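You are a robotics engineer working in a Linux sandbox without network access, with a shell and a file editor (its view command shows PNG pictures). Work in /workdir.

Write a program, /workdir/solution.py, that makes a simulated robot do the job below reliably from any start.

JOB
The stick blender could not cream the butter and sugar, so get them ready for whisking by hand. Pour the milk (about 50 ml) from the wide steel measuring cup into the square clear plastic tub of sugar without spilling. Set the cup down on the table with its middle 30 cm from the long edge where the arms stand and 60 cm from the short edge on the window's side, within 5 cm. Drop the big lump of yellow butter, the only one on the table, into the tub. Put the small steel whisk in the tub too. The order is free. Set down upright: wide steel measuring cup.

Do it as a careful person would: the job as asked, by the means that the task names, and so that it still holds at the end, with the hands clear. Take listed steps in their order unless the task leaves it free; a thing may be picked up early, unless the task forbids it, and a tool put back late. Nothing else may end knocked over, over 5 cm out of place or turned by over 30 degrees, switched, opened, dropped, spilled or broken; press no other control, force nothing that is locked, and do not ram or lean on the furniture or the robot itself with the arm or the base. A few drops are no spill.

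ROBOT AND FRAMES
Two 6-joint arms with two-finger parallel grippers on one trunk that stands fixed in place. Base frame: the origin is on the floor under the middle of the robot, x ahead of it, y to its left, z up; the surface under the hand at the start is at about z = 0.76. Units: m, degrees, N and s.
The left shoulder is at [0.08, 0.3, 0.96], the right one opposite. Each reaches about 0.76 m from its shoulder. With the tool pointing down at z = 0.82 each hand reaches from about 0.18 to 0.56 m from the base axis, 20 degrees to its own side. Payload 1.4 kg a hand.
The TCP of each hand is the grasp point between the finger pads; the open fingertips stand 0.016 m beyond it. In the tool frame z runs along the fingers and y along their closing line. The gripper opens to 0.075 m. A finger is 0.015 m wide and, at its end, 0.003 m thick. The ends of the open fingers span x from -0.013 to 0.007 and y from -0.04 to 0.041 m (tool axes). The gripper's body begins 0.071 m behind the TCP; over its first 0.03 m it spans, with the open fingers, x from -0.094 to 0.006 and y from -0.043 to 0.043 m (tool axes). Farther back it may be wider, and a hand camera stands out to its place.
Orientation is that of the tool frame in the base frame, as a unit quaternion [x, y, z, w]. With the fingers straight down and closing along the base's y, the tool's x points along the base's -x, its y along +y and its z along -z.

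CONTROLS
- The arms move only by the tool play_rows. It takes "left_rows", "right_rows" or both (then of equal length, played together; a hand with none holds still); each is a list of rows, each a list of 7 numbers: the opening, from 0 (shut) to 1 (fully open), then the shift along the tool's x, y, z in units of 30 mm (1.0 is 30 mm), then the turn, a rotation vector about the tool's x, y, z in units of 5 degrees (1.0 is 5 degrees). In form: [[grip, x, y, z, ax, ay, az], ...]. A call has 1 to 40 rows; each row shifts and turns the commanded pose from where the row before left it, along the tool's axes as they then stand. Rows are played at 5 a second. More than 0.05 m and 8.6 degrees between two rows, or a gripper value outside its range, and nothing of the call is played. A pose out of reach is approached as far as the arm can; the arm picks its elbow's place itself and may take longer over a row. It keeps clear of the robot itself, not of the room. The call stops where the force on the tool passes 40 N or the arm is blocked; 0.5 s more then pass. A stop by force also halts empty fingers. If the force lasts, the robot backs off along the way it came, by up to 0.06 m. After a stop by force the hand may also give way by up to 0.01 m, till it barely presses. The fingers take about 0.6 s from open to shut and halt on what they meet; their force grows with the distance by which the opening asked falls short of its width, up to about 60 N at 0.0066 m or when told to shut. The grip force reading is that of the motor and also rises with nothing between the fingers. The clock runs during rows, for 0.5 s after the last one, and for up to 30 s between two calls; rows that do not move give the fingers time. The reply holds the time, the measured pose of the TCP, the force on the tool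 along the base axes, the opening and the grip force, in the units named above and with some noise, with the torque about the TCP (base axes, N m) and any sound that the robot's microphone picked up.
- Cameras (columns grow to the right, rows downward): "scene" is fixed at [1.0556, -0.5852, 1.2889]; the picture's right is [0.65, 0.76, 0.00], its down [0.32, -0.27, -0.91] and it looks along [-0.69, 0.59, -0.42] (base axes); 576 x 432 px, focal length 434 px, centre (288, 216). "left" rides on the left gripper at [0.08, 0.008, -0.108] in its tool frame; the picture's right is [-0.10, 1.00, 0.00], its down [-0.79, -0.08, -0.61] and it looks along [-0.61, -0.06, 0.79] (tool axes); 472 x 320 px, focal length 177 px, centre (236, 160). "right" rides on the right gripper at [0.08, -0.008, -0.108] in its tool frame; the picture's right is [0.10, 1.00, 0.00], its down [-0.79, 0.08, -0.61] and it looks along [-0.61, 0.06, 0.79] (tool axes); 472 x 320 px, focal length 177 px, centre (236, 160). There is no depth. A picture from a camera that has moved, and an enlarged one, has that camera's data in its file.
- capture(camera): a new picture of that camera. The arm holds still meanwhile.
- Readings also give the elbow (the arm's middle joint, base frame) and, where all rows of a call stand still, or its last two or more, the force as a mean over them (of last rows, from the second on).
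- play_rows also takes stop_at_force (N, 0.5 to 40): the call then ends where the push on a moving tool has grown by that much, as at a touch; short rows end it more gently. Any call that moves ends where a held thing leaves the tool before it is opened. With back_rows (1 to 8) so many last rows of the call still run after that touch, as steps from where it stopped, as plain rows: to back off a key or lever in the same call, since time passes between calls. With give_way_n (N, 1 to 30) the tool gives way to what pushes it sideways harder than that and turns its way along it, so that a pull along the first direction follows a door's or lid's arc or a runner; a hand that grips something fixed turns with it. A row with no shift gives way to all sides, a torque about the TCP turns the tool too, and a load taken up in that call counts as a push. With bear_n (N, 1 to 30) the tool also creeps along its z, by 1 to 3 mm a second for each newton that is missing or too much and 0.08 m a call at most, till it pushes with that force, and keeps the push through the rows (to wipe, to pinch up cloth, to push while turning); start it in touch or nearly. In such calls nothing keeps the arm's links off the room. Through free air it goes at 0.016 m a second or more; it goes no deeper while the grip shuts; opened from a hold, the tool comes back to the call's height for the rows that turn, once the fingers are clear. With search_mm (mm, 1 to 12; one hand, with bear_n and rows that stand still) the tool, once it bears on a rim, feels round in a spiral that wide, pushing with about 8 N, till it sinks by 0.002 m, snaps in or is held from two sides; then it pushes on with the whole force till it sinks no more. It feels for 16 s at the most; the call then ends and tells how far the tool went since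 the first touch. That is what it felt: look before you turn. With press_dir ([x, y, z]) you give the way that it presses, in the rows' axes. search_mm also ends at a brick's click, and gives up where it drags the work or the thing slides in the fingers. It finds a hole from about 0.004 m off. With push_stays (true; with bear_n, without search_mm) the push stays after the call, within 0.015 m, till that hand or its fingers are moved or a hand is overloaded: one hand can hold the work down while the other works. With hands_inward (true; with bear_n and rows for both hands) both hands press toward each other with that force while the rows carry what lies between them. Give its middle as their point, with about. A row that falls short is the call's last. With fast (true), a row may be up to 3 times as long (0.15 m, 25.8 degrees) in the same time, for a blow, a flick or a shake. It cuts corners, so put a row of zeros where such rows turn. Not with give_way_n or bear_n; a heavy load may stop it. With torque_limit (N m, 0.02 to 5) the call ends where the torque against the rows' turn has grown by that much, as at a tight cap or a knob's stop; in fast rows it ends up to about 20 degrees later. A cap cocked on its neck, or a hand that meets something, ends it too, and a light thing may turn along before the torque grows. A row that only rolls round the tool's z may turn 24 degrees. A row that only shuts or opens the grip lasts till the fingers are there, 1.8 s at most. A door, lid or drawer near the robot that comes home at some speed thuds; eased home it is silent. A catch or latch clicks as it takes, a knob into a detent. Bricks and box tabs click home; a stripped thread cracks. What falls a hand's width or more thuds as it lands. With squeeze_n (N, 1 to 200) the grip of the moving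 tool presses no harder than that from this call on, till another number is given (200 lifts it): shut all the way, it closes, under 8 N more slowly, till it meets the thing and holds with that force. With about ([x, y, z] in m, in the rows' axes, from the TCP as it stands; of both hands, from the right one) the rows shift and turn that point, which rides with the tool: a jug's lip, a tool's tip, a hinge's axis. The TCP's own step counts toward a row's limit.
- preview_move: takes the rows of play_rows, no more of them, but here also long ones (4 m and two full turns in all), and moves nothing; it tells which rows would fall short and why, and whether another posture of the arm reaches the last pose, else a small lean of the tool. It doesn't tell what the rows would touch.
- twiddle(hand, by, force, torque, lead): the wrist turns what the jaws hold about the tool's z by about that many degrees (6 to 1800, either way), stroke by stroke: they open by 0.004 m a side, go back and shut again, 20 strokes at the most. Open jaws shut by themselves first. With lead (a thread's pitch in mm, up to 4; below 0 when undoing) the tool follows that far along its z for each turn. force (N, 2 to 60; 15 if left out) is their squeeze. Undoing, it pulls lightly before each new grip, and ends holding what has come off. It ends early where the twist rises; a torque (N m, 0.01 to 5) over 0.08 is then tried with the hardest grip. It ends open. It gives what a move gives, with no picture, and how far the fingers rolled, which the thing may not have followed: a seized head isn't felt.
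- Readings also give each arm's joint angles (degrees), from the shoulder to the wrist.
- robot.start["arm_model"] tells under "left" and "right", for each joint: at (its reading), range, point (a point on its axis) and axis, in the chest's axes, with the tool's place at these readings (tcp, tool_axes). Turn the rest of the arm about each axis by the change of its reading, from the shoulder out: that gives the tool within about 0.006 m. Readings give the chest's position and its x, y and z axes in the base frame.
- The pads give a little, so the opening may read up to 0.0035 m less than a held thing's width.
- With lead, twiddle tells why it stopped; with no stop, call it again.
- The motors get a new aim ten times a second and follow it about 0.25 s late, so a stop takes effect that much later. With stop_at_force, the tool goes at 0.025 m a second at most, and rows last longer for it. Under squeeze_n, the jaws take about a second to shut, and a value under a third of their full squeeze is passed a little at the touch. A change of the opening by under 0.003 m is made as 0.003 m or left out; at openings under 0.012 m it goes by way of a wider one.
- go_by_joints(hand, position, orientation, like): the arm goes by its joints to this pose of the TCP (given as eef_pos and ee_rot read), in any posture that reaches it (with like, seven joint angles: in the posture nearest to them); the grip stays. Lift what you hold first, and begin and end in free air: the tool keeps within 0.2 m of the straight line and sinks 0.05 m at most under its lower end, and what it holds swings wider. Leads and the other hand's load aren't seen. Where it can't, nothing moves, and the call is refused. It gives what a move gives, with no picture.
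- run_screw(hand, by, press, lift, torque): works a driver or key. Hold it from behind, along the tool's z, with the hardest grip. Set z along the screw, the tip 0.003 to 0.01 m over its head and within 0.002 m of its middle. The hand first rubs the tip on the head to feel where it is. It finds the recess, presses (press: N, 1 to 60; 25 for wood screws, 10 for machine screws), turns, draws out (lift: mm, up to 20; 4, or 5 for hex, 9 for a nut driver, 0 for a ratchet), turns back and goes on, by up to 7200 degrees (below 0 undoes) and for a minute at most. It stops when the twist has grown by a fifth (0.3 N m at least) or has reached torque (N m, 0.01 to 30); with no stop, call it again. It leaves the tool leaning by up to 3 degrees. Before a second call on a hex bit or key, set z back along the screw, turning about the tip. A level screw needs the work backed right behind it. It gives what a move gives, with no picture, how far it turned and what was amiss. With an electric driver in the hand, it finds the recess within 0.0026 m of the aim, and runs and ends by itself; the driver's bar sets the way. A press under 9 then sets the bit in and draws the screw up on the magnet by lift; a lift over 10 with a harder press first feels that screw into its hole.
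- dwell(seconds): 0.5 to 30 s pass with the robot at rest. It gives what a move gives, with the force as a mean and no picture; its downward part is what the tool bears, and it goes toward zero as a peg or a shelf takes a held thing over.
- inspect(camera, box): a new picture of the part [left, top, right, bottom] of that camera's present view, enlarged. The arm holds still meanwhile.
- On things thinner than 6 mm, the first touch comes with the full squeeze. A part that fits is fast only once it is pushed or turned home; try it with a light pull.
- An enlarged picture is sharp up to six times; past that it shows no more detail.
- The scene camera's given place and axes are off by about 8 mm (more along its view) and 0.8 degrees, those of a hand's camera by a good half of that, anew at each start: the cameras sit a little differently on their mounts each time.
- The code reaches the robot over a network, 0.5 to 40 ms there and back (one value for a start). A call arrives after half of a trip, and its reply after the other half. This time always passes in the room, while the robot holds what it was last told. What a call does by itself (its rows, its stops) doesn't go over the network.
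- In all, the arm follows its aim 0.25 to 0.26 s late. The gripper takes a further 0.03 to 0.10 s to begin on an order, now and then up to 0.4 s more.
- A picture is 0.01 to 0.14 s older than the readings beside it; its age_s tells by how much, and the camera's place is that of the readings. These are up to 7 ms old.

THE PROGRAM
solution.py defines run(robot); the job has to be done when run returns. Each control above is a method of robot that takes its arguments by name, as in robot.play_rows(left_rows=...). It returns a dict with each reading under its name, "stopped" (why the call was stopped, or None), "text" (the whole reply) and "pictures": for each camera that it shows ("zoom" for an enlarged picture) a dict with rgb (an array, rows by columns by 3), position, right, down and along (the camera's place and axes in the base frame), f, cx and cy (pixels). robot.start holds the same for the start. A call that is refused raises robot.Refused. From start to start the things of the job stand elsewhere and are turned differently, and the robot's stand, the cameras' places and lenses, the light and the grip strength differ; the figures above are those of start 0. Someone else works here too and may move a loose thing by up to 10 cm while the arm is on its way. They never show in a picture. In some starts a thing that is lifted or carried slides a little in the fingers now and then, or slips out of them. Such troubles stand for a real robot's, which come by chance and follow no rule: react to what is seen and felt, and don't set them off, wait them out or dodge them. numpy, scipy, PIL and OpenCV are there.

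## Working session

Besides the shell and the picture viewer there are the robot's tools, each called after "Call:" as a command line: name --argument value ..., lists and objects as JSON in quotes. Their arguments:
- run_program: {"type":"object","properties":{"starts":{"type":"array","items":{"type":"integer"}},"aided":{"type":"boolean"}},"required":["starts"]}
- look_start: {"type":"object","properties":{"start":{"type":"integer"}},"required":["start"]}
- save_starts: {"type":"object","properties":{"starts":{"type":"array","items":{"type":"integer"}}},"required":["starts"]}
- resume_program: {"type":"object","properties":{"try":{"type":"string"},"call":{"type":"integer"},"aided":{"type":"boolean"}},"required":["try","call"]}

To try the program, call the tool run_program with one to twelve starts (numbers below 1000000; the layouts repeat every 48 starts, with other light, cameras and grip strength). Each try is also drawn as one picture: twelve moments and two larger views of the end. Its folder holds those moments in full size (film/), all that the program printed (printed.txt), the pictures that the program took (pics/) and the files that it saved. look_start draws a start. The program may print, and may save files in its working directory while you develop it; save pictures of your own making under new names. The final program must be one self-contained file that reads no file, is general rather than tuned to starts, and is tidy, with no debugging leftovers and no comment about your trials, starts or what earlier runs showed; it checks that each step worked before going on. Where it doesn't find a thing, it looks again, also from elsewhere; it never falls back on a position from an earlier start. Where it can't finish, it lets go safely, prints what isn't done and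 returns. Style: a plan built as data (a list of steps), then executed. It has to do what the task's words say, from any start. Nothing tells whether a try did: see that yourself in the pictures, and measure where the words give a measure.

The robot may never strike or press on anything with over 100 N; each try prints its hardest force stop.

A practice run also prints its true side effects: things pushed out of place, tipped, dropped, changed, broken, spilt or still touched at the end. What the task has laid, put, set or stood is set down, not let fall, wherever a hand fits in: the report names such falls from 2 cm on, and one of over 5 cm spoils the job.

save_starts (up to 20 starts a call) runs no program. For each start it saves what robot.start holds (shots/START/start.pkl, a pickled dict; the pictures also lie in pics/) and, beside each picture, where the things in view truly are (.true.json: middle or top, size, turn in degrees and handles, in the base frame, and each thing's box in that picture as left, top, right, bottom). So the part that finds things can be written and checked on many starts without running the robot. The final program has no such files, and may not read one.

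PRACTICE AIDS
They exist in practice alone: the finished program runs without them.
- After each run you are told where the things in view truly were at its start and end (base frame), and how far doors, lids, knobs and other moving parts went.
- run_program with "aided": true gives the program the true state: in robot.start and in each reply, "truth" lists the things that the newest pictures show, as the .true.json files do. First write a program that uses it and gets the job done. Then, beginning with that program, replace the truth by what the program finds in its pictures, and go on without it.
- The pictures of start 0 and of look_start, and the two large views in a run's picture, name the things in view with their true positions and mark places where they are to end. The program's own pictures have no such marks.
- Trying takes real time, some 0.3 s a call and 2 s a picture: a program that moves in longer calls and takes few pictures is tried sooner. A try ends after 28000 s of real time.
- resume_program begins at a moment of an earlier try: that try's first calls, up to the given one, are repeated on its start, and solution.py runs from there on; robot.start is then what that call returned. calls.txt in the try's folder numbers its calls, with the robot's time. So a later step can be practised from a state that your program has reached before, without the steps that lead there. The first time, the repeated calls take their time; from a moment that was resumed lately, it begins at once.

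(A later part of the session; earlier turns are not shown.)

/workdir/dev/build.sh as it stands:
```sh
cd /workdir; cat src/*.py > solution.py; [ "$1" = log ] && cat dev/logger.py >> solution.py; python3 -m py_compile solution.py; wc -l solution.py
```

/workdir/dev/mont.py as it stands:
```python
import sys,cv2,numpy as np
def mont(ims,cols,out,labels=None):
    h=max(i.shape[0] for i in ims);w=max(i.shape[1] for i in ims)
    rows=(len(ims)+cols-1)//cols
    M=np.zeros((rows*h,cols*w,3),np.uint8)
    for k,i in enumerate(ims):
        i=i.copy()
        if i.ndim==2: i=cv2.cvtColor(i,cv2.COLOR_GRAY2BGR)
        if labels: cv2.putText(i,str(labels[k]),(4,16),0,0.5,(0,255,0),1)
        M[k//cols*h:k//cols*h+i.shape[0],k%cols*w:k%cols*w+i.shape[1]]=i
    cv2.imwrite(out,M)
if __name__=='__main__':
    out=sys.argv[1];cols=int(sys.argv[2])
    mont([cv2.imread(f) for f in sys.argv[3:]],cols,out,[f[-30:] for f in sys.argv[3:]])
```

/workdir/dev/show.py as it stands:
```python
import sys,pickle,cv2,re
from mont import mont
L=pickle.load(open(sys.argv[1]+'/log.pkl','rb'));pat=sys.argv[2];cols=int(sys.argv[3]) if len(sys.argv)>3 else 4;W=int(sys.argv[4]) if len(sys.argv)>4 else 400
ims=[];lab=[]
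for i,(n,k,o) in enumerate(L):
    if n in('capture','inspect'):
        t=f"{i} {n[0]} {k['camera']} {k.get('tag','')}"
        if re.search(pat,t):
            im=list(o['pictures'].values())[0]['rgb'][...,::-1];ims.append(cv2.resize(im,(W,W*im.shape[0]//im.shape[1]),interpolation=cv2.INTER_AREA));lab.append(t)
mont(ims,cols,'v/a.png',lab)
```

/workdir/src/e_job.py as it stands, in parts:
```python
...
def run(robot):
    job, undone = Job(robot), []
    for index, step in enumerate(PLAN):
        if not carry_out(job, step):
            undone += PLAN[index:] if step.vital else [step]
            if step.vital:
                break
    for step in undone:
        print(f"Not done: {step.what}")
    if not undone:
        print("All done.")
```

```bash
cd /workdir && export OMP_NUM_THREADS=1 OPENBLAS_NUM_THREADS=1
(python3 dev/mock.py 'range(0,36)' 0 > v/m0.txt 2>&1 &  python3 dev/mock.py 'range(0,36)' 1 > v/m1.txt 2>&1; wait); cat v/m0.txt v/m1.txt | sed 's/"All done."/OK/; s/butter/b/g; s/whisk/w/g' | cut -c1-260 | head -80
```

```text
0 robot 214s cpu 2s [8. 6.] b in; cup down; cup down; w down; w in; OK
1 robot 217s cpu 2s [8. 6.] b in; cup down; cup down; w down; w in; OK
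2 robot 184s cpu 2s [8. 6.] b in; cup down; cup down; w in; OK
3 robot 184s cpu 1s [ 9. -5.] b in; cup down; cup down; w in; OK
4 robot 181s cpu 1s [8. 6.] b in; cup down; cup down; w in; OK
5 robot 161s cpu 1s [8. 6.] b in; cup down; w in; OK
6 robot 204s cpu 2s [8. 6.] b in; cup down; cup down; w down; w in; OK
7 robot 179s cpu 1s [8. 6.] b in; cup down; cup down; w in; OK
8 robot 183s cpu 2s [8. 6.] b in; cup down; cup down; w in; OK
9 robot 182s cpu 2s [9. 3.] b in; cup down; cup down; w in; OK
10 robot 195s cpu 2s [10.  2.] b in; cup down; cup down; w down; w in; OK
11 robot 195s cpu 2s [8. 6.] b in; cup down; cup down; w in; OK
12 robot 183s cpu 1s [-12.   6.] b in; cup down; cup down; w in; OK
13 robot 181s cpu 1s [8. 6.] b in; cup down; cup down; w in; OK
14 robot 184s cpu 2s [8. 6.] b in; cup down; cup down; w in; OK
15 robot 180s cpu 2s [8. 6.] b in; cup down; cup down; w in; OK
16 robot 155s cpu 1s [8. 6.] b in; cup down; w in; OK
17 robot 212s cpu 2s [8. 6.] b in; cup down; cup down; w down; w in; OK
18 robot 158s cpu 1s [ 8. -6.] b in; cup down; w in; OK
19 robot 183s cpu 2s [8. 6.] b in; cup down; cup down; w in; OK
20 robot 152s cpu 1s [10.  2.] b in; cup down; w in; OK
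21 robot 216s cpu 2s [8. 6.] b in; cup down; cup down; w down; w in; OK
22 robot 184s cpu 2s [9. 5.] b in; cup down; cup down; w in; OK
23 robot 160s cpu 1s [8. 6.] b in; cup down; w in; OK
24 robot 188s cpu 1s [9. 5.] b in; cup down; cup down; w in; OK
25 robot 182s cpu 1s [9. 5.] b in; cup down; cup down; w in; OK
26 robot 185s cpu 1s [8. 6.] b in; cup down; cup down; w in; OK
27 robot 191s cpu 2s [8. 6.] b in; cup down; cup down; w in; OK
28 robot 220s cpu 2s [8. 6.] b in; cup down; cup down; w down; w in; OK
29 robot 251s cpu 3s [8. 6.] b in; "pour the milk into the tub: no level way for the cup"; cup down; cup down; cup down; w down; w in; OK
30 robot 187s cpu 1s [9. 5.] b in; cup down; cup down; w in; OK
31 robot 189s cpu 2s [8. 6.] b in; cup down; cup down; w in; OK
32 robot 200s cpu 2s [8. 6.] b in; cup down; cup down; w in; OK
33 robot 217s cpu 2s [9. 3.] b in; cup down; cup down; w down; w in; OK
34 robot 177s cpu 1s [10.  2.] b in; cup down; cup down; w in; OK
35 robot 218s cpu 2s [8. 6.] b in; cup down; cup down; w down; w in; OK
0 robot 187s cpu 2s [8. 6.] b in; MOVED cup; cup down; cup down; w in; OK
1 robot 210s cpu 2s [8. 6.] MOVED b; MOVED b; b in; cup down; cup down; w in; OK
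2 robot 204s cpu 3s [8. 6.] b in; cup down; MOVED cup; cup down; MOVED w; w in; OK
3 robot 184s cpu 2s [ 9. -5.] b in; cup down; cup down; w in; OK
4 robot 175s cpu 1s [8. 6.] b in; cup down; cup down; w in; OK
5 robot 175s cpu 3s [8. 6.] b in; cup down; MOVED w; MOVED w; w in; OK
6 robot 204s cpu 2s [8. 6.] b in; cup down; cup down; w down; w in; OK
7 robot 192s cpu 2s [8. 6.] MOVED b; b in; cup down; cup down; w in; OK
8 robot 189s cpu 2s [8. 6.] b in; cup down; MOVED cup; cup down; w in; OK
9 robot 191s cpu 3s [9. 3.] b in; cup down; cup down; MOVED w; w in; OK
10 robot 225s cpu 2s [8. 6.] MOVED b; MOVED tub; "drop the b into the tub: the tub has been moved"; b in; cup down; cup down; w down; w in; OK
11 robot 208s cpu 4s [8. 6.] MOVED b; b in; cup down; cup down; MOVED w; w in; OK
12 robot 183s cpu 2s [-12.   6.] b in; cup down; cup down; w in; OK
13 robot 189s cpu 3s [8. 6.] b in; cup down; cup down; MOVED w; w in; OK
14 robot 228s cpu 2s [8. 6.] b in; cup down; MOVED cup; cup down; cup down; w in; OK
15 robot 189s cpu 2s [8. 6.] b in; MOVED cup; cup down; cup down; w in; OK
16 robot 158s cpu 1s [8. 6.] b in; cup down; w in; OK
17 robot 211s cpu 2s [8. 6.] b in; cup down; cup down; w down; w in; OK
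18 robot 166s cpu 2s [ 8. -6.] b in; MOVED cup; cup down; w in; OK
19 robot 234s cpu 4s [8. 6.] b in; cup down; MOVED cup; cup down; cup down; MOVED w; w in; OK
20 robot 161s cpu 2s [10.  2.] b in; cup down; MOVED w; w in; OK
21 robot 221s cpu 2s [8. 6.] b in; cup down; MOVED tub; "pour the milk into the tub: the tub has been moved"; cup down; w down; w in; OK
22 robot 195s cpu 2s [9. 5.] MOVED b; MOVED tub; "drop the b into the tub: the tub has been moved"; b in; cup down; cup down; w in; OK
23 robot 191s cpu 3s [8. 6.] MOVED b; b in; cup down; MOVED w; MOVED w; w in; OK
24 robot 184s cpu 1s [9. 5.] b in; cup down; cup down; w in; OK
25 robot 196s cpu 2s [8. 6.] MOVED b; b in; cup down; MOVED tub; "pour the milk into the tub: the tub has been moved"; cup down; w in; OK
26 robot 200s cpu 2s [8. 6.] MOVED b; b in; cup down; cup down; MOVED w; w in; OK
27 robot 190s cpu 2s [8. 6.] b in; cup down; cup down; w in; OK
28 robot 184s cpu 4s [8. 6.] b in; cup down; cup down; w down; MOVED w; "put the w into the tub: no hand can take the w where it is"; "put the w into the tub: no hand can take the w where it is"; "put the w into the tub: no hand can take the w where it is"; "p
29 robot 226s cpu 2s [8. 6.] b in; cup down; cup down; w down; MOVED tub; "put the w into the tub: the tub has been moved"; w in; OK
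30 robot 187s cpu 1s [9. 5.] b in; cup down; cup down; w in; OK
31 robot 199s cpu 3s [8. 6.] b in; cup down; cup down; MOVED w; w in; OK
32 robot 229s cpu 2s [8. 6.] b in; cup down; cup down; w down; w in; OK
33 robot 193s cpu 1s [8. 6.] MOVED tub; "drop the b into the tub: the tub has been moved"; b in; cup down; cup down; w in; OK
34 robot 177s cpu 1s [10.  2.] b in; cup down; cup down; w in; OK
35 robot 223s cpu 4s [8. 6.] MOVED b; b in; cup down; MOVED cup; cup down; MOVED w; MOVED w; w in; OK
```

```bash
cd /workdir && sh dev/build.sh log
```

```text
1524 solution.py
```

Call:
run_program --starts '[1,2,3,4,6,7,9,10,12,17,28,29]' --aided true

```text
start 1: the program ran to its end; ended at 250 s after 197 calls; force stops 0; side effects: none; picture: runs/010_start1/film.png
truly, at the start (base frame, m): butter piece middle [0.417, -0.109, 0.789], turned -175.0 degrees; clear plastic tub middle [0.597, -0.046, 0.831], turned -129.0 degrees; wide steel measuring cup middle [0.404, -0.02, 0.808], turned 91.0 degrees; baking table top [0.72, 0.04, 0.76], turned -90.0 degrees; small steel whisk middle [0.318, -0.321, 0.783], turned 48.0 degrees; kitchen scale tare button middle [0.559, 0.315, 0.779], slid to -0.0 (shut 0.0, open 0.002); sponge middle [0.35, -0.55, 0.776]; kitchen scale middle [0.645, 0.37, 0.769], turned -90.0 degrees; dial middle [0.56, 0.6, 0.808], turned to 0.0 degrees (shut 0.0, open 355.0); salt mill plunger middle [0.718, -0.149, 0.878], slid to -0.0 (shut 0.0, open 0.016); kitchen timer middle [0.56, 0.6, 0.777], turned -90.0 degrees; steel salt mill middle [0.718, -0.149, 0.812], turned -90.0 degrees; large glass mixing bowl middle [0.654, -0.567, 0.813], turned -90.0 degrees; steel serving spoon middle [0.702, -0.56, 0.833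], turned -173.0 degrees; strawberry middle [0.776, -0.24, 0.781], turned 8.0 degrees; silicone spatula middle [0.69, 0.6, 0.766], turned -90.0 degrees
truly, at the end (base frame, m): butter piece middle [0.623, -0.058, 0.805], turned 121.0 degrees; clear plastic tub middle [0.597, -0.046, 0.831], turned -129.0 degrees; wide steel measuring cup middle [0.552, 0.105, 0.808], turned -50.0 degrees; baking table top [0.72, 0.04, 0.76], turned -90.0 degrees; small steel whisk middle [0.619, -0.053, 0.861], turned 155.0 degrees; sponge middle [0.35, -0.55, 0.776]; kitchen scale tare button middle [0.559, 0.315, 0.779], slid to -0.0 (shut 0.0, open 0.002); dial middle [0.56, 0.6, 0.808], turned to 0.0 degrees (shut 0.0, open 355.0); kitchen timer middle [0.56, 0.6, 0.777], turned -90.0 degrees; kitchen scale middle [0.645, 0.37, 0.769], turned -90.0 degrees
truly, parts that move: kitchen scale tare button slides from 0 (shut) to 2 (open) mm: -0 at the start, -0 to -0 on the way, -0 at the end; dial turns from 0 (shut) to 355 (open) degrees: 0 at the start, 0 to 0 on the way, 0 at the end; salt mill plunger slides from 0 (shut) to 16 (open) mm: -0 at the start, -0 to -0 on the way, -0 at the end
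All done.

start 2: the program ran to its end; ended at 269 s after 240 calls; force stops 0; side effects: none; picture: runs/010_start2/film.png
truly, at the start (base frame, m): butter piece middle [0.394, -0.17, 0.789], turned -147.0 degrees; clear plastic tub middle [0.659, -0.015, 0.831], turned -109.0 degrees; wide steel measuring cup middle [0.427, 0.165, 0.808], turned 31.0 degrees; small steel whisk middle [0.482, -0.085, 0.783], turned -94.0 degrees; sponge middle [0.4, -0.45, 0.776]; large glass mixing bowl middle [0.704, -0.467, 0.813], turned -90.0 degrees; kitchen scale middle [0.695, 0.47, 0.769], turned -90.0 degrees; steel serving spoon middle [0.752, -0.46, 0.833], turned -173.0 degrees; salt mill plunger middle [0.768, -0.049, 0.878], slid to -0.0 (shut 0.0, open 0.016)
truly, at the end (base frame, m): butter piece middle [0.426, -0.123, 0.789], turned -150.0 degrees; clear plastic tub middle [0.659, -0.015, 0.831], turned -109.0 degrees; wide steel measuring cup middle [0.563, 0.195, 0.808], turned -52.0 degrees; baking table top [0.77, 0.14, 0.76], turned -90.0 degrees; small steel whisk middle [0.659, -0.045, 0.86], turned 121.0 degrees; sponge middle [0.4, -0.45, 0.776]; kitchen scale tare button middle [0.609, 0.415, 0.779], slid to -0.0 (shut 0.0, open 0.002)
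truly, parts that move: salt mill plunger slides from 0 (shut) to 16 (open) mm: -0 at the start, -0 to -0 on the way, -0 at the end; kitchen scale tare button slides from 0 (shut) to 2 (open) mm: -0 at the start, -0 to -0 on the way, -0 at the end; dial turns from 0 (shut) to 355 (open) degrees: 0 at the start, 0 to 0 on the way, 0 at the end
drop the butter into the tub: no hand can take the butter where it is
drop the butter into the tub: no hand can take the butter where it is
drop the butter into the tub: no hand can take the butter where it is
drop the butter into the tub: no hand can take the butter where it is
Not done: drop the butter into the tub

start 3: the program ran to its end; ended at 226 s after 182 calls; force stops 0; side effects: none; picture: runs/010_start3/film.png
truly, at the start (base frame, m): butter piece middle [0.428, 0.005, 0.789], turned -150.0 degrees; clear plastic tub middle [0.54, -0.076, 0.831], turned 7.0 degrees; wide steel measuring cup middle [0.539, 0.086, 0.808], turned 150.0 degrees; small steel whisk middle [0.559, -0.356, 0.783], turned -88.0 degrees; sponge middle [0.45, -0.5, 0.776]; kitchen scale tare button middle [0.659, 0.365, 0.779], slid to -0.0 (shut 0.0, open 0.002); kitchen scale middle [0.745, 0.42, 0.769], turned -90.0 degrees; large glass mixing bowl middle [0.754, -0.517, 0.813], turned -90.0 degrees; steel serving spoon middle [0.802, -0.51, 0.833], turned -173.0 degrees; dial middle [0.66, 0.65, 0.808], turned to 0.0 degrees (shut 0.0, open 355.0); kitchen timer middle [0.66, 0.65, 0.777], turned -90.0 degrees
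truly, at the end (base frame, m): butter piece middle [0.548, -0.095, 0.794], turned 106.0 degrees; clear plastic tub middle [0.54, -0.076, 0.831], turned 7.0 degrees; wide steel measuring cup middle [0.628, 0.162, 0.808], turned -120.0 degrees; baking table top [0.82, 0.09, 0.76], turned -90.0 degrees; small steel whisk middle [0.551, -0.096, 0.86], turned 140.0 degrees; sponge middle [0.45, -0.5, 0.776]; kitchen scale tare button middle [0.659, 0.365, 0.779], slid to -0.0 (shut 0.0, open 0.002)
truly, parts that move: kitchen scale tare button slides from 0 (shut) to 2 (open) mm: -0 at the start, -0 to -0 on the way, -0 at the end; dial turns from 0 (shut) to 355 (open) degrees: 0 at the start, 0 to 0 on the way, 0 at the end; salt mill plunger slides from 0 (shut) to 16 (open) mm: -0 at the start, -0 to -0 on the way, -0 at the end
All done.

start 4: the program ran to its end; ended at 270 s after 207 calls; force stops 1, the hardest at 40 N; side effects: none; picture: runs/010_start4/film.png
truly, at the start (base frame, m): butter piece middle [0.325, -0.06, 0.789], turned -94.0 degrees; clear plastic tub middle [0.644, -0.129, 0.831], turned 34.0 degrees; wide steel measuring cup middle [0.334, 0.162, 0.808], turned -40.0 degrees; baking table top [0.77, 0.09, 0.76], turned -90.0 degrees; small steel whisk middle [0.452, -0.301, 0.783], turned 23.0 degrees; sponge middle [0.4, -0.5, 0.776]; kitchen scale tare button middle [0.609, 0.365, 0.779], slid to -0.0 (shut 0.0, open 0.002); kitchen scale middle [0.695, 0.42, 0.769], turned -90.0 degrees; large glass mixing bowl middle [0.704, -0.517, 0.813], turned -90.0 degrees; steel serving spoon middle [0.752, -0.51, 0.833], turned -173.0 degrees; dial middle [0.61, 0.65, 0.808], turned to 0.0 degrees (shut 0.0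, open 355.0); kitchen timer middle [0.61, 0.65, 0.777], turned -90.0 degrees; salt mill plunger middle [0.768, -0.099, 0.878], slid to -0.0 (shut 0.0, open 0.016); steel salt mill middle [0.768, -0.099, 0.812], turned -90.0 degrees
truly, at the end (base frame, m): butter piece middle [0.649, -0.106, 0.801], turned -65.0 degrees; clear plastic tub middle [0.644, -0.129, 0.831], turned 34.0 degrees; wide steel measuring cup middle [0.576, 0.154, 0.808], turned -51.0 degrees; baking table top [0.77, 0.09, 0.76], turned -90.0 degrees; small steel whisk middle [0.619, -0.122, 0.867], turned -34.0 degrees; sponge middle [0.4, -0.5, 0.776]; kitchen scale tare button middle [0.609, 0.365, 0.779], slid to -0.0 (shut 0.0, open 0.002)
truly, parts that move: kitchen scale tare button slides from 0 (shut) to 2 (open) mm: -0 at the start, -0 to -0 on the way, -0 at the end; dial turns from 0 (shut) to 355 (open) degrees: 0 at the start, 0 to 0 on the way, 0 at the end; salt mill plunger slides from 0 (shut) to 16 (open) mm: -0 at the start, -0 to -0 on the way, -0 at the end
All done.

start 6: the program ran to its end; ended at 279 s after 226 calls; force stops 0; side effects: none; picture: runs/010_start6/film.png
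truly, at the start (base frame, m): butter piece middle [0.368, -0.206, 0.789], turned -172.0 degrees; clear plastic tub middle [0.633, -0.013, 0.831], turned -118.0 degrees; wide steel measuring cup middle [0.453, 0.149, 0.808], turned 28.0 degrees; small steel whisk middle [0.552, -0.336, 0.783], turned -173.0 degrees; sponge middle [0.4, -0.5, 0.776]; kitchen scale tare button middle [0.609, 0.365, 0.779], slid to -0.0 (shut 0.0, open 0.002); kitchen scale middle [0.695, 0.42, 0.769], turned -90.0 degrees; large glass mixing bowl middle [0.704, -0.517, 0.813], turned -90.0 degrees; steel serving spoon middle [0.752, -0.51, 0.833], turned -173.0 degrees; dial middle [0.61, 0.65, 0.808], turned to 0.0 degrees (shut 0.0, open 355.0); salt mill plunger middle [0.768, -0.099, 0.878], slid to -0.0 (shut 0.0, open 0.016); kitchen timer middle [0.61, 0.65, 0.777], turned -90.0 degrees; steel salt mill middle [0.768, -0.099, 0.812], turned -90.0 degrees
truly, at the end (base frame, m): butter piece middle [0.608, -0.008, 0.79], turned 52.0 degrees; clear plastic tub middle [0.633, -0.013, 0.831], turned -118.0 degrees; wide steel measuring cup middle [0.58, 0.172, 0.808], turned -50.0 degrees; baking table top [0.77, 0.09, 0.76], turned -90.0 degrees; small steel whisk middle [0.636, 0.005, 0.863], turned -75.0 degrees; sponge middle [0.4, -0.5, 0.776]; kitchen scale tare button middle [0.609, 0.365, 0.779], slid to -0.0 (shut 0.0, open 0.002)
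truly, parts that move: kitchen scale tare button slides from 0 (shut) to 2 (open) mm: -0 at the start, -0 to -0 on the way, -0 at the end; dial turns from 0 (shut) to 355 (open) degrees: 0 at the start, 0 to 0 on the way, 0 at the end; salt mill plunger slides from 0 (shut) to 16 (open) mm: -0 at the start, -0 to -0 on the way, -0 at the end
All done.

start 7: the program ran to its end; ended at 338 s after 263 calls; force stops 0; side effects: none; picture: runs/010_start7/film.png
truly, at the start (base frame, m): butter piece middle [0.315, -0.05, 0.789], turned 179.0 degrees; clear plastic tub middle [0.605, -0.074, 0.831], turned -92.0 degrees; wide steel measuring cup middle [0.375, 0.087, 0.808], turned -84.0 degrees; baking table top [0.77, 0.04, 0.76], turned -90.0 degrees; small steel whisk middle [0.498, -0.37, 0.783], turned 26.0 degrees; kitchen scale tare button middle [0.609, 0.315, 0.779], slid to -0.0 (shut 0.0, open 0.002); sponge middle [0.4, -0.55, 0.776]; kitchen scale middle [0.695, 0.37, 0.769], turned -90.0 degrees; dial middle [0.61, 0.6, 0.808], turned to 0.0 degrees (shut 0.0, open 355.0); kitchen timer middle [0.61, 0.6, 0.777], turned -90.0 degrees; salt mill plunger middle [0.768, -0.149, 0.878], slid to -0.0 (shut 0.0, open 0.016); steel salt mill middle [0.768, -0.149, 0.812], turned -90.0 degrees; large glass mixing bowl middle [0.704, -0.567, 0.813], turned -90.0 degrees; steel serving spoon middle [0.752, -0.56, 0.833], turned -173.0 degrees; strawberry middle [0.826, -0.24, 0.781], turned 8.0 degrees; silicone spatula middle [0.74, 0.6, 0.766], turned -90.0 degrees
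truly, at the end (base frame, m): butter piece middle [0.584, -0.059, 0.791], turned 46.0 degrees; clear plastic tub middle [0.605, -0.074, 0.831], turned -92.0 degrees; wide steel measuring cup middle [0.583, 0.087, 0.808], turned -52.0 degrees; baking table top [0.77, 0.04, 0.76], turned -90.0 degrees; small steel whisk middle [0.616, -0.055, 0.871], turned -65.0 degrees; sponge middle [0.4, -0.55, 0.776]; kitchen scale tare button middle [0.609, 0.315, 0.779], slid to -0.0 (shut 0.0, open 0.002); dial middle [0.61, 0.6, 0.808], turned to 0.0 degrees (shut 0.0, open 355.0)
truly, parts that move: kitchen scale tare button slides from 0 (shut) to 2 (open) mm: -0 at the start, -0 to -0 on the way, -0 at the end; dial turns from 0 (shut) to 355 (open) degrees: 0 at the start, 0 to 0 on the way, 0 at the end; salt mill plunger slides from 0 (shut) to 16 (open) mm: -0 at the start, -0 to -0 on the way, -0 at the end
put the whisk into the tub: the right hand stopped: stopped in row 9 (right hand): the held thing left the tool; the commanded pose is now the measured one
All done.

start 9: the program ran to its end; ended at 222 s after 184 calls; force stops 0; side effects: tub was pushed out of place; picture: runs/010_start9/film.png
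truly, at the start (base frame, m): butter piece middle [0.448, -0.146, 0.789], turned -104.0 degrees; clear plastic tub middle [0.601, -0.047, 0.831], turned 68.0 degrees; wide steel measuring cup middle [0.351, 0.017, 0.808], turned -137.0 degrees; small steel whisk middle [0.453, -0.307, 0.783], turned -62.0 degrees; kitchen scale tare button middle [0.609, 0.315, 0.779], slid to -0.0 (shut 0.0, open 0.002); sponge middle [0.4, -0.55, 0.776]; kitchen scale middle [0.695, 0.37, 0.769], turned -90.0 degrees; dial middle [0.61, 0.6, 0.808], turned to 0.0 degrees (shut 0.0, open 355.0); kitchen timer middle [0.61, 0.6, 0.777], turned -90.0 degrees; salt mill plunger middle [0.768, -0.149, 0.878], slid to -0.0 (shut 0.0, open 0.016); steel salt mill middle [0.768, -0.149, 0.812], turned -90.0 degrees; large glass mixing bowl middle [0.704, -0.567, 0.813], turned -90.0 degrees; steel serving spoon middle [0.752, -0.56, 0.833], turned -173.0 degrees; silicone spatula middle [0.74, 0.6, 0.766], turned -90.0 degrees
truly, at the end (base frame, m): butter piece middle [0.516, -0.068, 0.799], turned -4.0 degrees; clear plastic tub middle [0.539, -0.077, 0.831], turned 149.0 degrees; wide steel measuring cup middle [0.564, 0.105, 0.808], turned -63.0 degrees; baking table top [0.77, 0.04, 0.76], turned -90.0 degrees; small steel whisk middle [0.557, -0.109, 0.863], turned 85.0 degrees; sponge middle [0.4, -0.55, 0.776]; dial middle [0.61, 0.6, 0.808], turned to 0.0 degrees (shut 0.0, open 355.0)
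truly, parts that move: kitchen scale tare button slides from 0 (shut) to 2 (open) mm: -0 at the start, -0 to -0 on the way, -0 at the end; dial turns from 0 (shut) to 355 (open) degrees: 0 at the start, 0 to 0 on the way, 0 at the end; salt mill plunger slides from 0 (shut) to 16 (open) mm: -0 at the start, -0 to -0 on the way, -0 at the end
All done.

start 10: the program ran to its end; ended at 293 s after 243 calls; force stops 0; side effects: spilled 12 ml or g; something was spilt; picture: runs/010_start10/film.png
truly, at the start (base frame, m): butter piece middle [0.282, -0.148, 0.789], turned -126.0 degrees; clear plastic tub middle [0.55, -0.159, 0.831], turned -79.0 degrees; wide steel measuring cup middle [0.296, 0.155, 0.808], turned -175.0 degrees; baking table top [0.72, 0.09, 0.76], turned -90.0 degrees; small steel whisk middle [0.523, -0.302, 0.783], turned 171.0 degrees; sponge middle [0.35, -0.5, 0.776]; kitchen scale middle [0.645, 0.42, 0.769], turned -90.0 degrees; large glass mixing bowl middle [0.654, -0.517, 0.813], turned -90.0 degrees; steel serving spoon middle [0.702, -0.51, 0.833], turned -173.0 degrees; salt mill plunger middle [0.718, -0.099, 0.878], slid to -0.0 (shut 0.0, open 0.016); steel salt mill middle [0.718, -0.099, 0.812], turned -90.0 degrees; dial middle [0.56, 0.65, 0.808], turned to 0.0 degrees (shut 0.0, open 355.0); kitchen timer middle [0.56, 0.65, 0.777], turned -90.0 degrees; strawberry middle [0.776, -0.19, 0.781], turned 8.0 degrees; strawberry middle [0.797, -0.222, 0.78], turned -134.0 degrees; gold butter wrapper middle [0.798, -0.349, 0.788], turned -112.0 degrees
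truly, at the end (base frame, m): butter piece middle [0.561, -0.134, 0.802], turned -87.0 degrees; clear plastic tub middle [0.551, -0.159, 0.831], turned -80.0 degrees; wide steel measuring cup middle [0.52, 0.153, 0.808], turned -78.0 degrees; baking table top [0.72, 0.09, 0.76], turned -90.0 degrees; small steel whisk middle [0.565, -0.136, 0.863], turned -109.0 degrees; sponge middle [0.35, -0.5, 0.776]; kitchen scale tare button middle [0.559, 0.365, 0.779], slid to -0.0 (shut 0.0, open 0.002); kitchen scale middle [0.645, 0.42, 0.769], turned -90.0 degrees; dial middle [0.56, 0.65, 0.808], turned to 0.0 degrees (shut 0.0, open 355.0); large glass mixing bowl middle [0.654, -0.517, 0.813], turned -90.0 degrees
truly, parts that move: salt mill plunger slides from 0 (shut) to 16 (open) mm: -0 at the start, -0 to -0 on the way, -0 at the end; dial turns from 0 (shut) to 355 (open) degrees: 0 at the start, 0 to 0 on the way, 0 at the end; kitchen scale tare button slides from 0 (shut) to 2 (open) mm: -0 at the start, -0 to -0 on the way, -0 at the end
pour the milk into the tub: the left hand stopped: stopped in row 11 (left hand): the held thing left the tool; the commanded pose is now the measured one
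All done.

start 12: the program ran to its end; ended at 319 s after 245 calls; force stops 0; side effects: none; picture: runs/010_start12/film.png
truly, at the start (base frame, m): butter piece middle [0.397, -0.058, 0.789], turned 12.0 degrees; clear plastic tub middle [0.614, -0.023, 0.831], turned -115.0 degrees; wide steel measuring cup middle [0.543, 0.226, 0.808], turned 75.0 degrees; baking table top [0.82, 0.14, 0.76], turned -90.0 degrees; small steel whisk middle [0.497, -0.276, 0.783], turned -103.0 degrees; sponge middle [0.45, -0.45, 0.776]; large glass mixing bowl middle [0.754, -0.467, 0.813], turned -90.0 degrees; kitchen scale middle [0.745, 0.47, 0.769], turned -90.0 degrees; steel serving spoon middle [0.802, -0.46, 0.833], turned -173.0 degrees
truly, at the end (base frame, m): butter piece middle [0.631, -0.007, 0.799], turned 69.0 degrees; clear plastic tub middle [0.614, -0.023, 0.831], turned -115.0 degrees; wide steel measuring cup middle [0.64, 0.219, 0.808], turned -110.0 degrees; baking table top [0.82, 0.14, 0.76], turned -90.0 degrees; small steel whisk middle [0.647, -0.024, 0.87], turned -146.0 degrees; sponge middle [0.45, -0.45, 0.776]; kitchen scale tare button middle [0.659, 0.415, 0.779], slid to -0.0 (shut 0.0, open 0.002)
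truly, parts that move: kitchen scale tare button slides from 0 (shut) to 2 (open) mm: -0 at the start, -0 to -0 on the way, -0 at the end; salt mill plunger slides from 0 (shut) to 16 (open) mm: -0 at the start, -0 to -0 on the way, -0 at the end; dial turns from 0 (shut) to 355 (open) degrees: 0 at the start, 0 to 0 on the way, 0 at the end
drop the butter into the tub: the butter could not be taken
drop the butter into the tub: the right hand stopped: right hand out of reach, approached as far as the arm can
All done.

start 17: the program ran to its end; ended at 279 s after 212 calls; force stops 0; side effects: none; picture: runs/010_start17/film.png
truly, at the start (base frame, m): butter piece middle [0.429, 0.08, 0.789], turned -132.0 degrees; clear plastic tub middle [0.581, -0.053, 0.831], turned 112.0 degrees; wide steel measuring cup middle [0.502, 0.2, 0.808], turned 78.0 degrees; baking table top [0.77, 0.14, 0.76], turned -90.0 degrees; small steel whisk middle [0.382, -0.277, 0.783], turned 82.0 degrees; sponge middle [0.4, -0.45, 0.776]; large glass mixing bowl middle [0.704, -0.467, 0.813], turned -90.0 degrees; kitchen scale middle [0.695, 0.47, 0.769], turned -90.0 degrees; steel serving spoon middle [0.752, -0.46, 0.833], turned -173.0 degrees; salt mill plunger middle [0.768, -0.049, 0.878], slid to -0.0 (shut 0.0, open 0.016)
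truly, at the end (base frame, m): butter piece middle [0.601, -0.072, 0.791], turned -143.0 degrees; clear plastic tub middle [0.581, -0.053, 0.831], turned 112.0 degrees; wide steel measuring cup middle [0.561, 0.192, 0.808], turned -40.0 degrees; baking table top [0.77, 0.14, 0.76], turned -90.0 degrees; small steel whisk middle [0.594, -0.037, 0.863], turned -171.0 degrees; sponge middle [0.4, -0.45, 0.776]; kitchen scale tare button middle [0.609, 0.415, 0.779], slid to -0.0 (shut 0.0, open 0.002)
truly, parts that move: salt mill plunger slides from 0 (shut) to 16 (open) mm: -0 at the start, -0 to -0 on the way, -0 at the end; kitchen scale tare button slides from 0 (shut) to 2 (open) mm: -0 at the start, -0 to -0 on the way, -0 at the end; dial turns from 0 (shut) to 355 (open) degrees: 0 at the start, 0 to 0 on the way, 0 at the end
All done.

start 28: the program ran to its end; ended at 278 s after 217 calls; force stops 0; side effects: none; picture: runs/010_start28/film.png
truly, at the start (base frame, m): butter piece middle [0.396, -0.257, 0.789], turned 71.0 degrees; clear plastic tub middle [0.523, -0.133, 0.831], turned -105.0 degrees; wide steel measuring cup middle [0.445, 0.06, 0.808], turned 11.0 degrees; small steel whisk middle [0.582, -0.329, 0.783], turned -52.0 degrees; kitchen scale tare button middle [0.609, 0.315, 0.779], slid to -0.0 (shut 0.0, open 0.002); sponge middle [0.4, -0.55, 0.776]; kitchen scale middle [0.695, 0.37, 0.769], turned -90.0 degrees; dial middle [0.61, 0.6, 0.808], turned to 0.0 degrees (shut 0.0, open 355.0); kitchen timer middle [0.61, 0.6, 0.777], turned -90.0 degrees; salt mill plunger middle [0.768, -0.149, 0.878], slid to -0.0 (shut 0.0, open 0.016); steel salt mill middle [0.768, -0.149, 0.812], turned -90.0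 degrees; large glass mixing bowl middle [0.704, -0.567, 0.813], turned -90.0 degrees; steel serving spoon middle [0.752, -0.56, 0.833], turned -173.0 degrees; strawberry middle [0.826, -0.24, 0.781], turned 8.0 degrees; silicone spatula middle [0.74, 0.6, 0.766], turned -90.0 degrees
truly, at the end (base frame, m): butter piece middle [0.54, -0.152, 0.793], turned 156.0 degrees; clear plastic tub middle [0.523, -0.133, 0.831], turned -105.0 degrees; wide steel measuring cup middle [0.564, 0.1, 0.808], turned -62.0 degrees; baking table top [0.77, 0.04, 0.76], turned -90.0 degrees; small steel whisk middle [0.52, -0.131, 0.87], turned 108.0 degrees; sponge middle [0.4, -0.55, 0.776]; kitchen scale tare button middle [0.609, 0.315, 0.779], slid to -0.0 (shut 0.0, open 0.002); dial middle [0.61, 0.6, 0.808], turned to 0.0 degrees (shut 0.0, open 355.0)
truly, parts that move: kitchen scale tare button slides from 0 (shut) to 2 (open) mm: -0 at the start, -0 to -0 on the way, -0 at the end; dial turns from 0 (shut) to 355 (open) degrees: 0 at the start, 0 to 0 on the way, 0 at the end; salt mill plunger slides from 0 (shut) to 16 (open) mm: -0 at the start, -0 to -0 on the way, -0 at the end
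All done.

start 29: the program ran to its end; ended at 341 s after 254 calls; force stops 0; side effects: none; picture: runs/010_start29/film.png
truly, at the start (base frame, m): butter piece middle [0.37, -0.148, 0.789], turned -156.0 degrees; clear plastic tub middle [0.63, -0.145, 0.831], turned -107.0 degrees; wide steel measuring cup middle [0.424, 0.119, 0.808], turned 168.0 degrees; small steel whisk middle [0.414, -0.264, 0.783], turned 13.0 degrees; sponge middle [0.4, -0.45, 0.776]; large glass mixing bowl middle [0.704, -0.467, 0.813], turned -90.0 degrees; kitchen scale middle [0.695, 0.47, 0.769], turned -90.0 degrees; salt mill plunger middle [0.768, -0.049, 0.878], slid to -0.0 (shut 0.0, open 0.016)
truly, at the end (base frame, m): butter piece middle [0.652, -0.166, 0.801], turned 137.0 degrees; clear plastic tub middle [0.63, -0.145, 0.831], turned -107.0 degrees; wide steel measuring cup middle [0.589, 0.21, 0.808], turned -40.0 degrees; baking table top [0.77, 0.14, 0.76], turned -90.0 degrees; small steel whisk middle [0.638, -0.173, 0.865], turned 144.0 degrees; sponge middle [0.4, -0.45, 0.776]; kitchen scale tare button middle [0.609, 0.415, 0.779], slid to -0.0 (shut 0.0, open 0.002)
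truly, parts that move: salt mill plunger slides from 0 (shut) to 16 (open) mm: -0 at the start, -0 to -0 on the way, -0 at the end; kitchen scale tare button slides from 0 (shut) to 2 (open) mm: -0 at the start, -0 to -0 on the way, -0 at the end; dial turns from 0 (shut) to 355 (open) degrees: 0 at the start, 0 to 0 on the way, 0 at the end
All done.
```

```bash
cd /workdir; for s in 2 9 10; do echo == $s; grep -v ' sight ' runs/010_start$s/dev.txt | cut -c1-170; done
```

```text
== 2
42 t22 FOUND tub [-19  -4   0  -1] butter [-15   4   0  62] cup [-14  -4   0  -3] whisk [-18  -1   0   3]
50 t31 GOAL [0.567, 0.205] err [-13.   5.]
52 t35 GOAL [0.567, 0.202] err [-13.   2.]
56 t42 look_at butter right [ 0.  0. -1.] [-1.  0. -0.] AGAIN
59 t44 look_at butter right [ 0.3  0.  -1. ] [-1.   0.  -0.3] ok
60 t47 TRUE close_in butter take butter [0.394, -0.17, 0.789] -> [0.424, -0.116, 0.789] -142.0 0
63 t50 close_in butter False GONE
66 t51 look_at butter right [ 0.3  0.  -1. ] [-1.   0.  -0.3] AGAIN
69 t52 look_at butter right [ 0.3  0.  -1. ] [-1.   0.  -0.3] ok
73 t57 close_in butter False step [ 1.  4. -4.] err [-20  16  11  21]
78 t68 TRUE grasp butter take butter [0.424, -0.116, 0.789] -> [0.431, -0.12, 0.789] -154.0 0
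80 t71 grasp butter FAILED 0.0749
83 t73 look_at butter right [ 0.3  0.  -1. ] [-1.   0.  -0.3] ok
87 t77 close_in butter False step [ 1.  6. -2.] err [-17  18  13  23]
92 t88 STOP grasp butter take None stopped in row 7 (right hand): the held thing left the tool;
95 t92 grasp butter FAILED 0.0749
98 t98 look_at butter right [-0.  0. -1.] [ 1. -0. -0.] AGAIN
106 t103 CHECK butter_is_in_tub False
113 t103 CHECK butter_is_in_tub False
120 t103 CHECK butter_is_in_tub False
127 t103 CHECK butter_is_in_tub False
130 t108 look_at cup left [ 0.3 -0.  -1. ] [-1.  -0.  -0.3] ok
134 t112 close_in cup False step [ 2. -1. -0.] err [ 1  4  0 -4]
140 t123 grasp cup ok 0.0168 off [-3.  1. -4.]
147 t134 lower cup tool-target [ 4. -4.  3.]
153 t143 look_at cup right [-0.9  0.  -0.4] [ 0.4 -0.  -0.9] ok
156 t146 close_in cup False step [ 0.  9. -1.] err [-3  4 -9  1]
161 t156 grasp cup ok 0.0168 off [ 6. -2.  5.]
162 t156 choose pour 0.65
167 t156 white {'scene': 1.46, 'left': 1.6}
169 t162 at tub cup true-believed [-4. -0.  2.] from tub [-75.  24.  89.] tilt 1
173 t166 at tub cup true-believed [-3. -0.  1.] from tub [-68.  24.  81.] tilt 1
185 t193 white {'scene': 1.94, 'left': 1.95}
185 t193 CHECK milk_is_in_tub True
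191 t203 lower cup tool-target [ 4.  4. -0.]
197 t214 CHECK cup_is_at_goal True
201 t221 look_at whisk right [-0.2  0.  -1. ] [ 1.   0.  -0.2] ok
204 t224 close_in whisk False step [ 3. 10.  1.] err [-3  3  0  2]
211 t234 TRUE grasp whisk take whisk [0.482, -0.085, 0.783] -> [0.473, -0.086, 0.782] -95.0 17
212 t237 grasp whisk ok 0.0166 off [ 2.  5. -1.]
213 t237 choose insert 0.76
217 t247 at tub whisk true-believed [ 1.  4. -3.] from tub [-24.  -2. 125.] tilt 85
221 t251 at tub whisk true-believed [ 1.  3. -1.] from tub [-23.  -2.  36.] tilt 87
230 t260 lower whisk tool-target [ 0.  1. -1.]
241 t269 CHECK whisk_is_in_tub True
241 t269 END cup-goal [-17.  -5.] axis [-0.  8.] tilt 0 butter [-233. -108.  -42.] whisk [  0. -30.  29.]
241 t269 cpu 29
== 9
41 t21 FOUND tub [ 3  4  0 -3] butter [ 6  3  0 19] cup [-1  3  0  5] whisk [ 5 14  0  6]
49 t29 GOAL [0.588, 0.113] err [ 8. 13.]
51 t32 GOAL [0.588, 0.117] err [ 8. 17.]
55 t39 look_at butter right [ 0.5  0.  -0.9] [-0.9  0.  -0.5] ok
58 t42 close_in butter False step [-6. -0. -3.] err [-9  2 18 21]
63 t53 grasp butter ok 0.0283 off [ -4.  -1. -14.]
64 t53 choose drop 1.0
66 t57 at tub butter true-believed [12. -3.  2.] from tub [ 9. -5. 63.] tilt 19
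69 t60 at tub butter true-believed [12. -4.  1.] from tub [15. -1. 29.] tilt 20
70 t61 !! drop_butter - heard thud
77 t66 CHECK butter_is_in_tub True
80 t70 look_at cup left [-0.5  0.  -0.9] [ 0.9 -0.  -0.5] ok
84 t74 close_in cup False step [-0. -2. -1.] err [ 4 -9  0 -3]
89 t84 grasp cup ok 0.0168 off [-1. -0. -0.]
96 t94 lower cup tool-target [ 4. -2. -2.]
102 t104 look_at cup right [-0.8  0.  -0.5] [ 0.5 -0.  -0.8] ok
105 t107 close_in cup False step [ 2. -1. -1.] err [11  4 14  1]
111 t118 grasp cup ok 0.0127 off [-22.   4. -14.]
112 t118 choose pour 0.41
117 t118 white {'scene': 1.45, 'left': 1.43}
119 t123 at tub cup true-believed [-15.   5.  -3.] from tub [-56.  50.  86.] tilt 6
125 t127 at tub cup true-believed [-14.   5.  -4.] from tub [-52.  49.  76.] tilt 6
136 t153 white {'scene': 2.08, 'left': 1.63}
136 t153 CHECK milk_is_in_tub True
142 t163 lower cup tool-target [4. 4. 8.]
148 t173 CHECK cup_is_at_goal True
152 t181 look_at whisk right [ 0.3  0.  -0.9] [0.9 0.  0.3] ok
155 t184 close_in whisk False step [-3. 11. -5.] err [-1 16  0  2]
162 t195 grasp whisk ok 0.0156 off [-2.  0. -1.]
163 t195 choose insert 1.0
167 t205 at tub whisk true-believed [  1.  -3. -21.] from tub [ -6.  -1. 102.] tilt 94
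169 t207 at tub whisk true-believed [  0.  -3. -20.] from tub [-6. -1. 16.] tilt 96
176 t215 lower whisk tool-target [ 5. -2. 14.]
178 t218 TRUE let_go - insert_whisk whisk [0.601, -0.045, 0.871] -> [0.567, -0.055, 0.861] -19.0 119
179 t222 TRUE park - insert_whisk butter [0.61, -0.024, 0.799] -> [0.516, -0.068, 0.799] -4.0 26
179 t222 TRUE park - insert_whisk tub [0.602, -0.047, 0.831] -> [0.539, -0.077, 0.831] 149.0 0
179 t222 TRUE park - insert_whisk whisk [0.567, -0.055, 0.861] -> [0.557, -0.109, 0.863] 85.0 102
181 t222 TUB MOVED [ 2  6  0 -1]
185 t222 CHECK whisk_is_in_tub True
185 t222 END cup-goal [-16.   5.] axis [ 3. 15.] tilt 0 butter [-23.   9. -32.] whisk [ 18. -32.  32.]
185 t222 cpu 23
== 10
43 t22 FOUND tub [0 2 0 1] butter [ 0  4  0 -1] cup [ 1 -1  0  0] whisk [-9  2  0  1]
51 t32 GOAL [0.529, 0.145] err [-1. -5.]
53 t35 GOAL [0.529, 0.156] err [-1.  6.]
57 t43 look_at butter right [ 0.  0. -1.] [-1.  0. -0.] ok
60 t46 close_in butter False step [-4.  5.  7.] err [-8  7 10 15]
64 t54 TRUE grasp butter take butter [0.282, -0.148, 0.789] -> [0.286, -0.144, 0.789] -124.0 0
65 t57 grasp butter ok 0.0288 off [ -0.   2. -10.]
66 t57 choose drop 0.92
68 t61 at tub butter true-believed [11.  6.  9.] from tub [ 8.  8. 80.] tilt 28
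70 t63 at tub butter true-believed [11.  5.  9.] from tub [ 8.  7. 38.] tilt 28
71 t64 !! drop_butter - heard thud
78 t68 CHECK butter_is_in_tub True
81 t71 look_at cup left [-0.7  0.  -0.7] [ 0.7 -0.  -0.7] ok
84 t74 close_in cup False step [ 5. -1. -1.] err [-4 -1 -5  0]
89 t84 grasp cup ok 0.0168 off [1. 0. 4.]
90 t86 STOP set_down cup take None stopped in row 11 (left hand): the held thing left the tool;
95 t93 CHECK milk_is_in_tub False
113 t109 FOUND cup [1 0 0 1]
116 t113 look_at cup left [-0.7  0.  -0.7] [ 0.7 -0.  -0.7] ok
119 t116 close_in cup False step [ 4. -3. -3.] err [-7 -2 -6 -2]
124 t125 grasp cup ok 0.0168 off [ 4. -1.  5.]
130 t133 lower cup tool-target [ 8. -4. -2.]
135 t138 look_at cup left [-0.9  0.  -0.4] [ 0.4 -0.  -0.9] ok
138 t141 close_in cup False step [ 9. -2. -0.] err [-2 -5 -9 -2]
143 t150 grasp cup ok 0.0168 off [ 8. -0.  4.]
144 t150 choose pour 0.61
149 t150 white {'scene': 0.87, 'right': 1.47}
151 t159 at tub cup true-believed [ -3.   4. -11.] from tub [-57.  -4.  79.] tilt 3
155 t162 at tub cup true-believed [ -3.   4. -12.] from tub [-54. -10.  70.] tilt 3
169 t192 white {'scene': 0.97, 'right': 1.61}
169 t192 CHECK milk_is_in_tub True
175 t204 lower cup tool-target [ 7. -1.  6.]
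180 t210 CHECK cup_is_at_goal True
184 t216 look_at whisk right [-0.3  0.  -0.9] [ 0.9  0.  -0.3] ok
188 t221 close_in whisk False step [-2.  0.  5.] err [-5  4  0  3]
197 t234 grasp whisk ok 0.0166 off [-3. -1.  3.]
203 t243 lower whisk tool-target [ 2. -2.  0.]
208 t248 look_at whisk right [ 0.  0. -1.] [1. 0. 0.] ok
212 t253 close_in whisk False step [12. -5. -8.] err [ 1  0  0 -1]
221 t266 grasp whisk ok 0.0163 off [-2. -5.  2.]
222 t266 choose insert 1.0
226 t275 at tub whisk true-believed [4. 1. 1.] from tub [ -3.   3. 122.] tilt 91
228 t277 at tub whisk true-believed [3. 3. 2.] from tub [-2.  2. 36.] tilt 91
230 t280 TRUE lower whisk insert_whi butter [0.563, -0.143, 0.805] -> [0.563, -0.139, 0.804] -78.0 19
236 t286 lower whisk tool-target [ 4. -3. -2.]
244 t292 CHECK whisk_is_in_tub True
244 t292 END cup-goal [-10.   3.] axis [11.  7.] tilt 0 butter [ 10.  25. -29.] whisk [14. 23. 32.]
244 t292 cpu 31
```

```bash
cd /workdir && python3 dev/show.py runs/010_start2 '(look_at|close_in) butter' 4 400; grep ' sight ' runs/010_start2/dev.txt | grep butter | cut -c1-100
```

```text
5 t2   sight right butter 0.85 [ -6   6 -11  62] g [-13   5]
10 t6   sight right butter -
16 t10   sight right butter 0.88 [-20 -10   1  76] g [-20  -9]
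23 t14   sight left butter 0.92 [-26  14  -4   3] g [-28  18]
29 t18   sight left butter 0.93 [-15  22  -6  -3] g [-16  28]
35 t22   sight left butter 0.83 [-12  10 -11  -3] g [-18  33]
40 t22   sight scene butter 0.92 [  8  20  12 -27] g [-9 -7]
56 t42   sight right butter 0.91 [-15   1   9  21] g [-13   1]
59 t44   sight right butter 0.97 [-18  12  14  21] g [-11   8]
66 t51   sight right butter 0.93 [-22  10  14  24] g [-13   9]
69 t52   sight right butter 0.95 [-21  12  15  21] g [-13   8]
83 t73   sight right butter 0.92 [-18  12  15  22] g [-9  8]
98 t98   sight right butter 1.00 [ 3 -9 -2 -4] g [ 4 -9]
```

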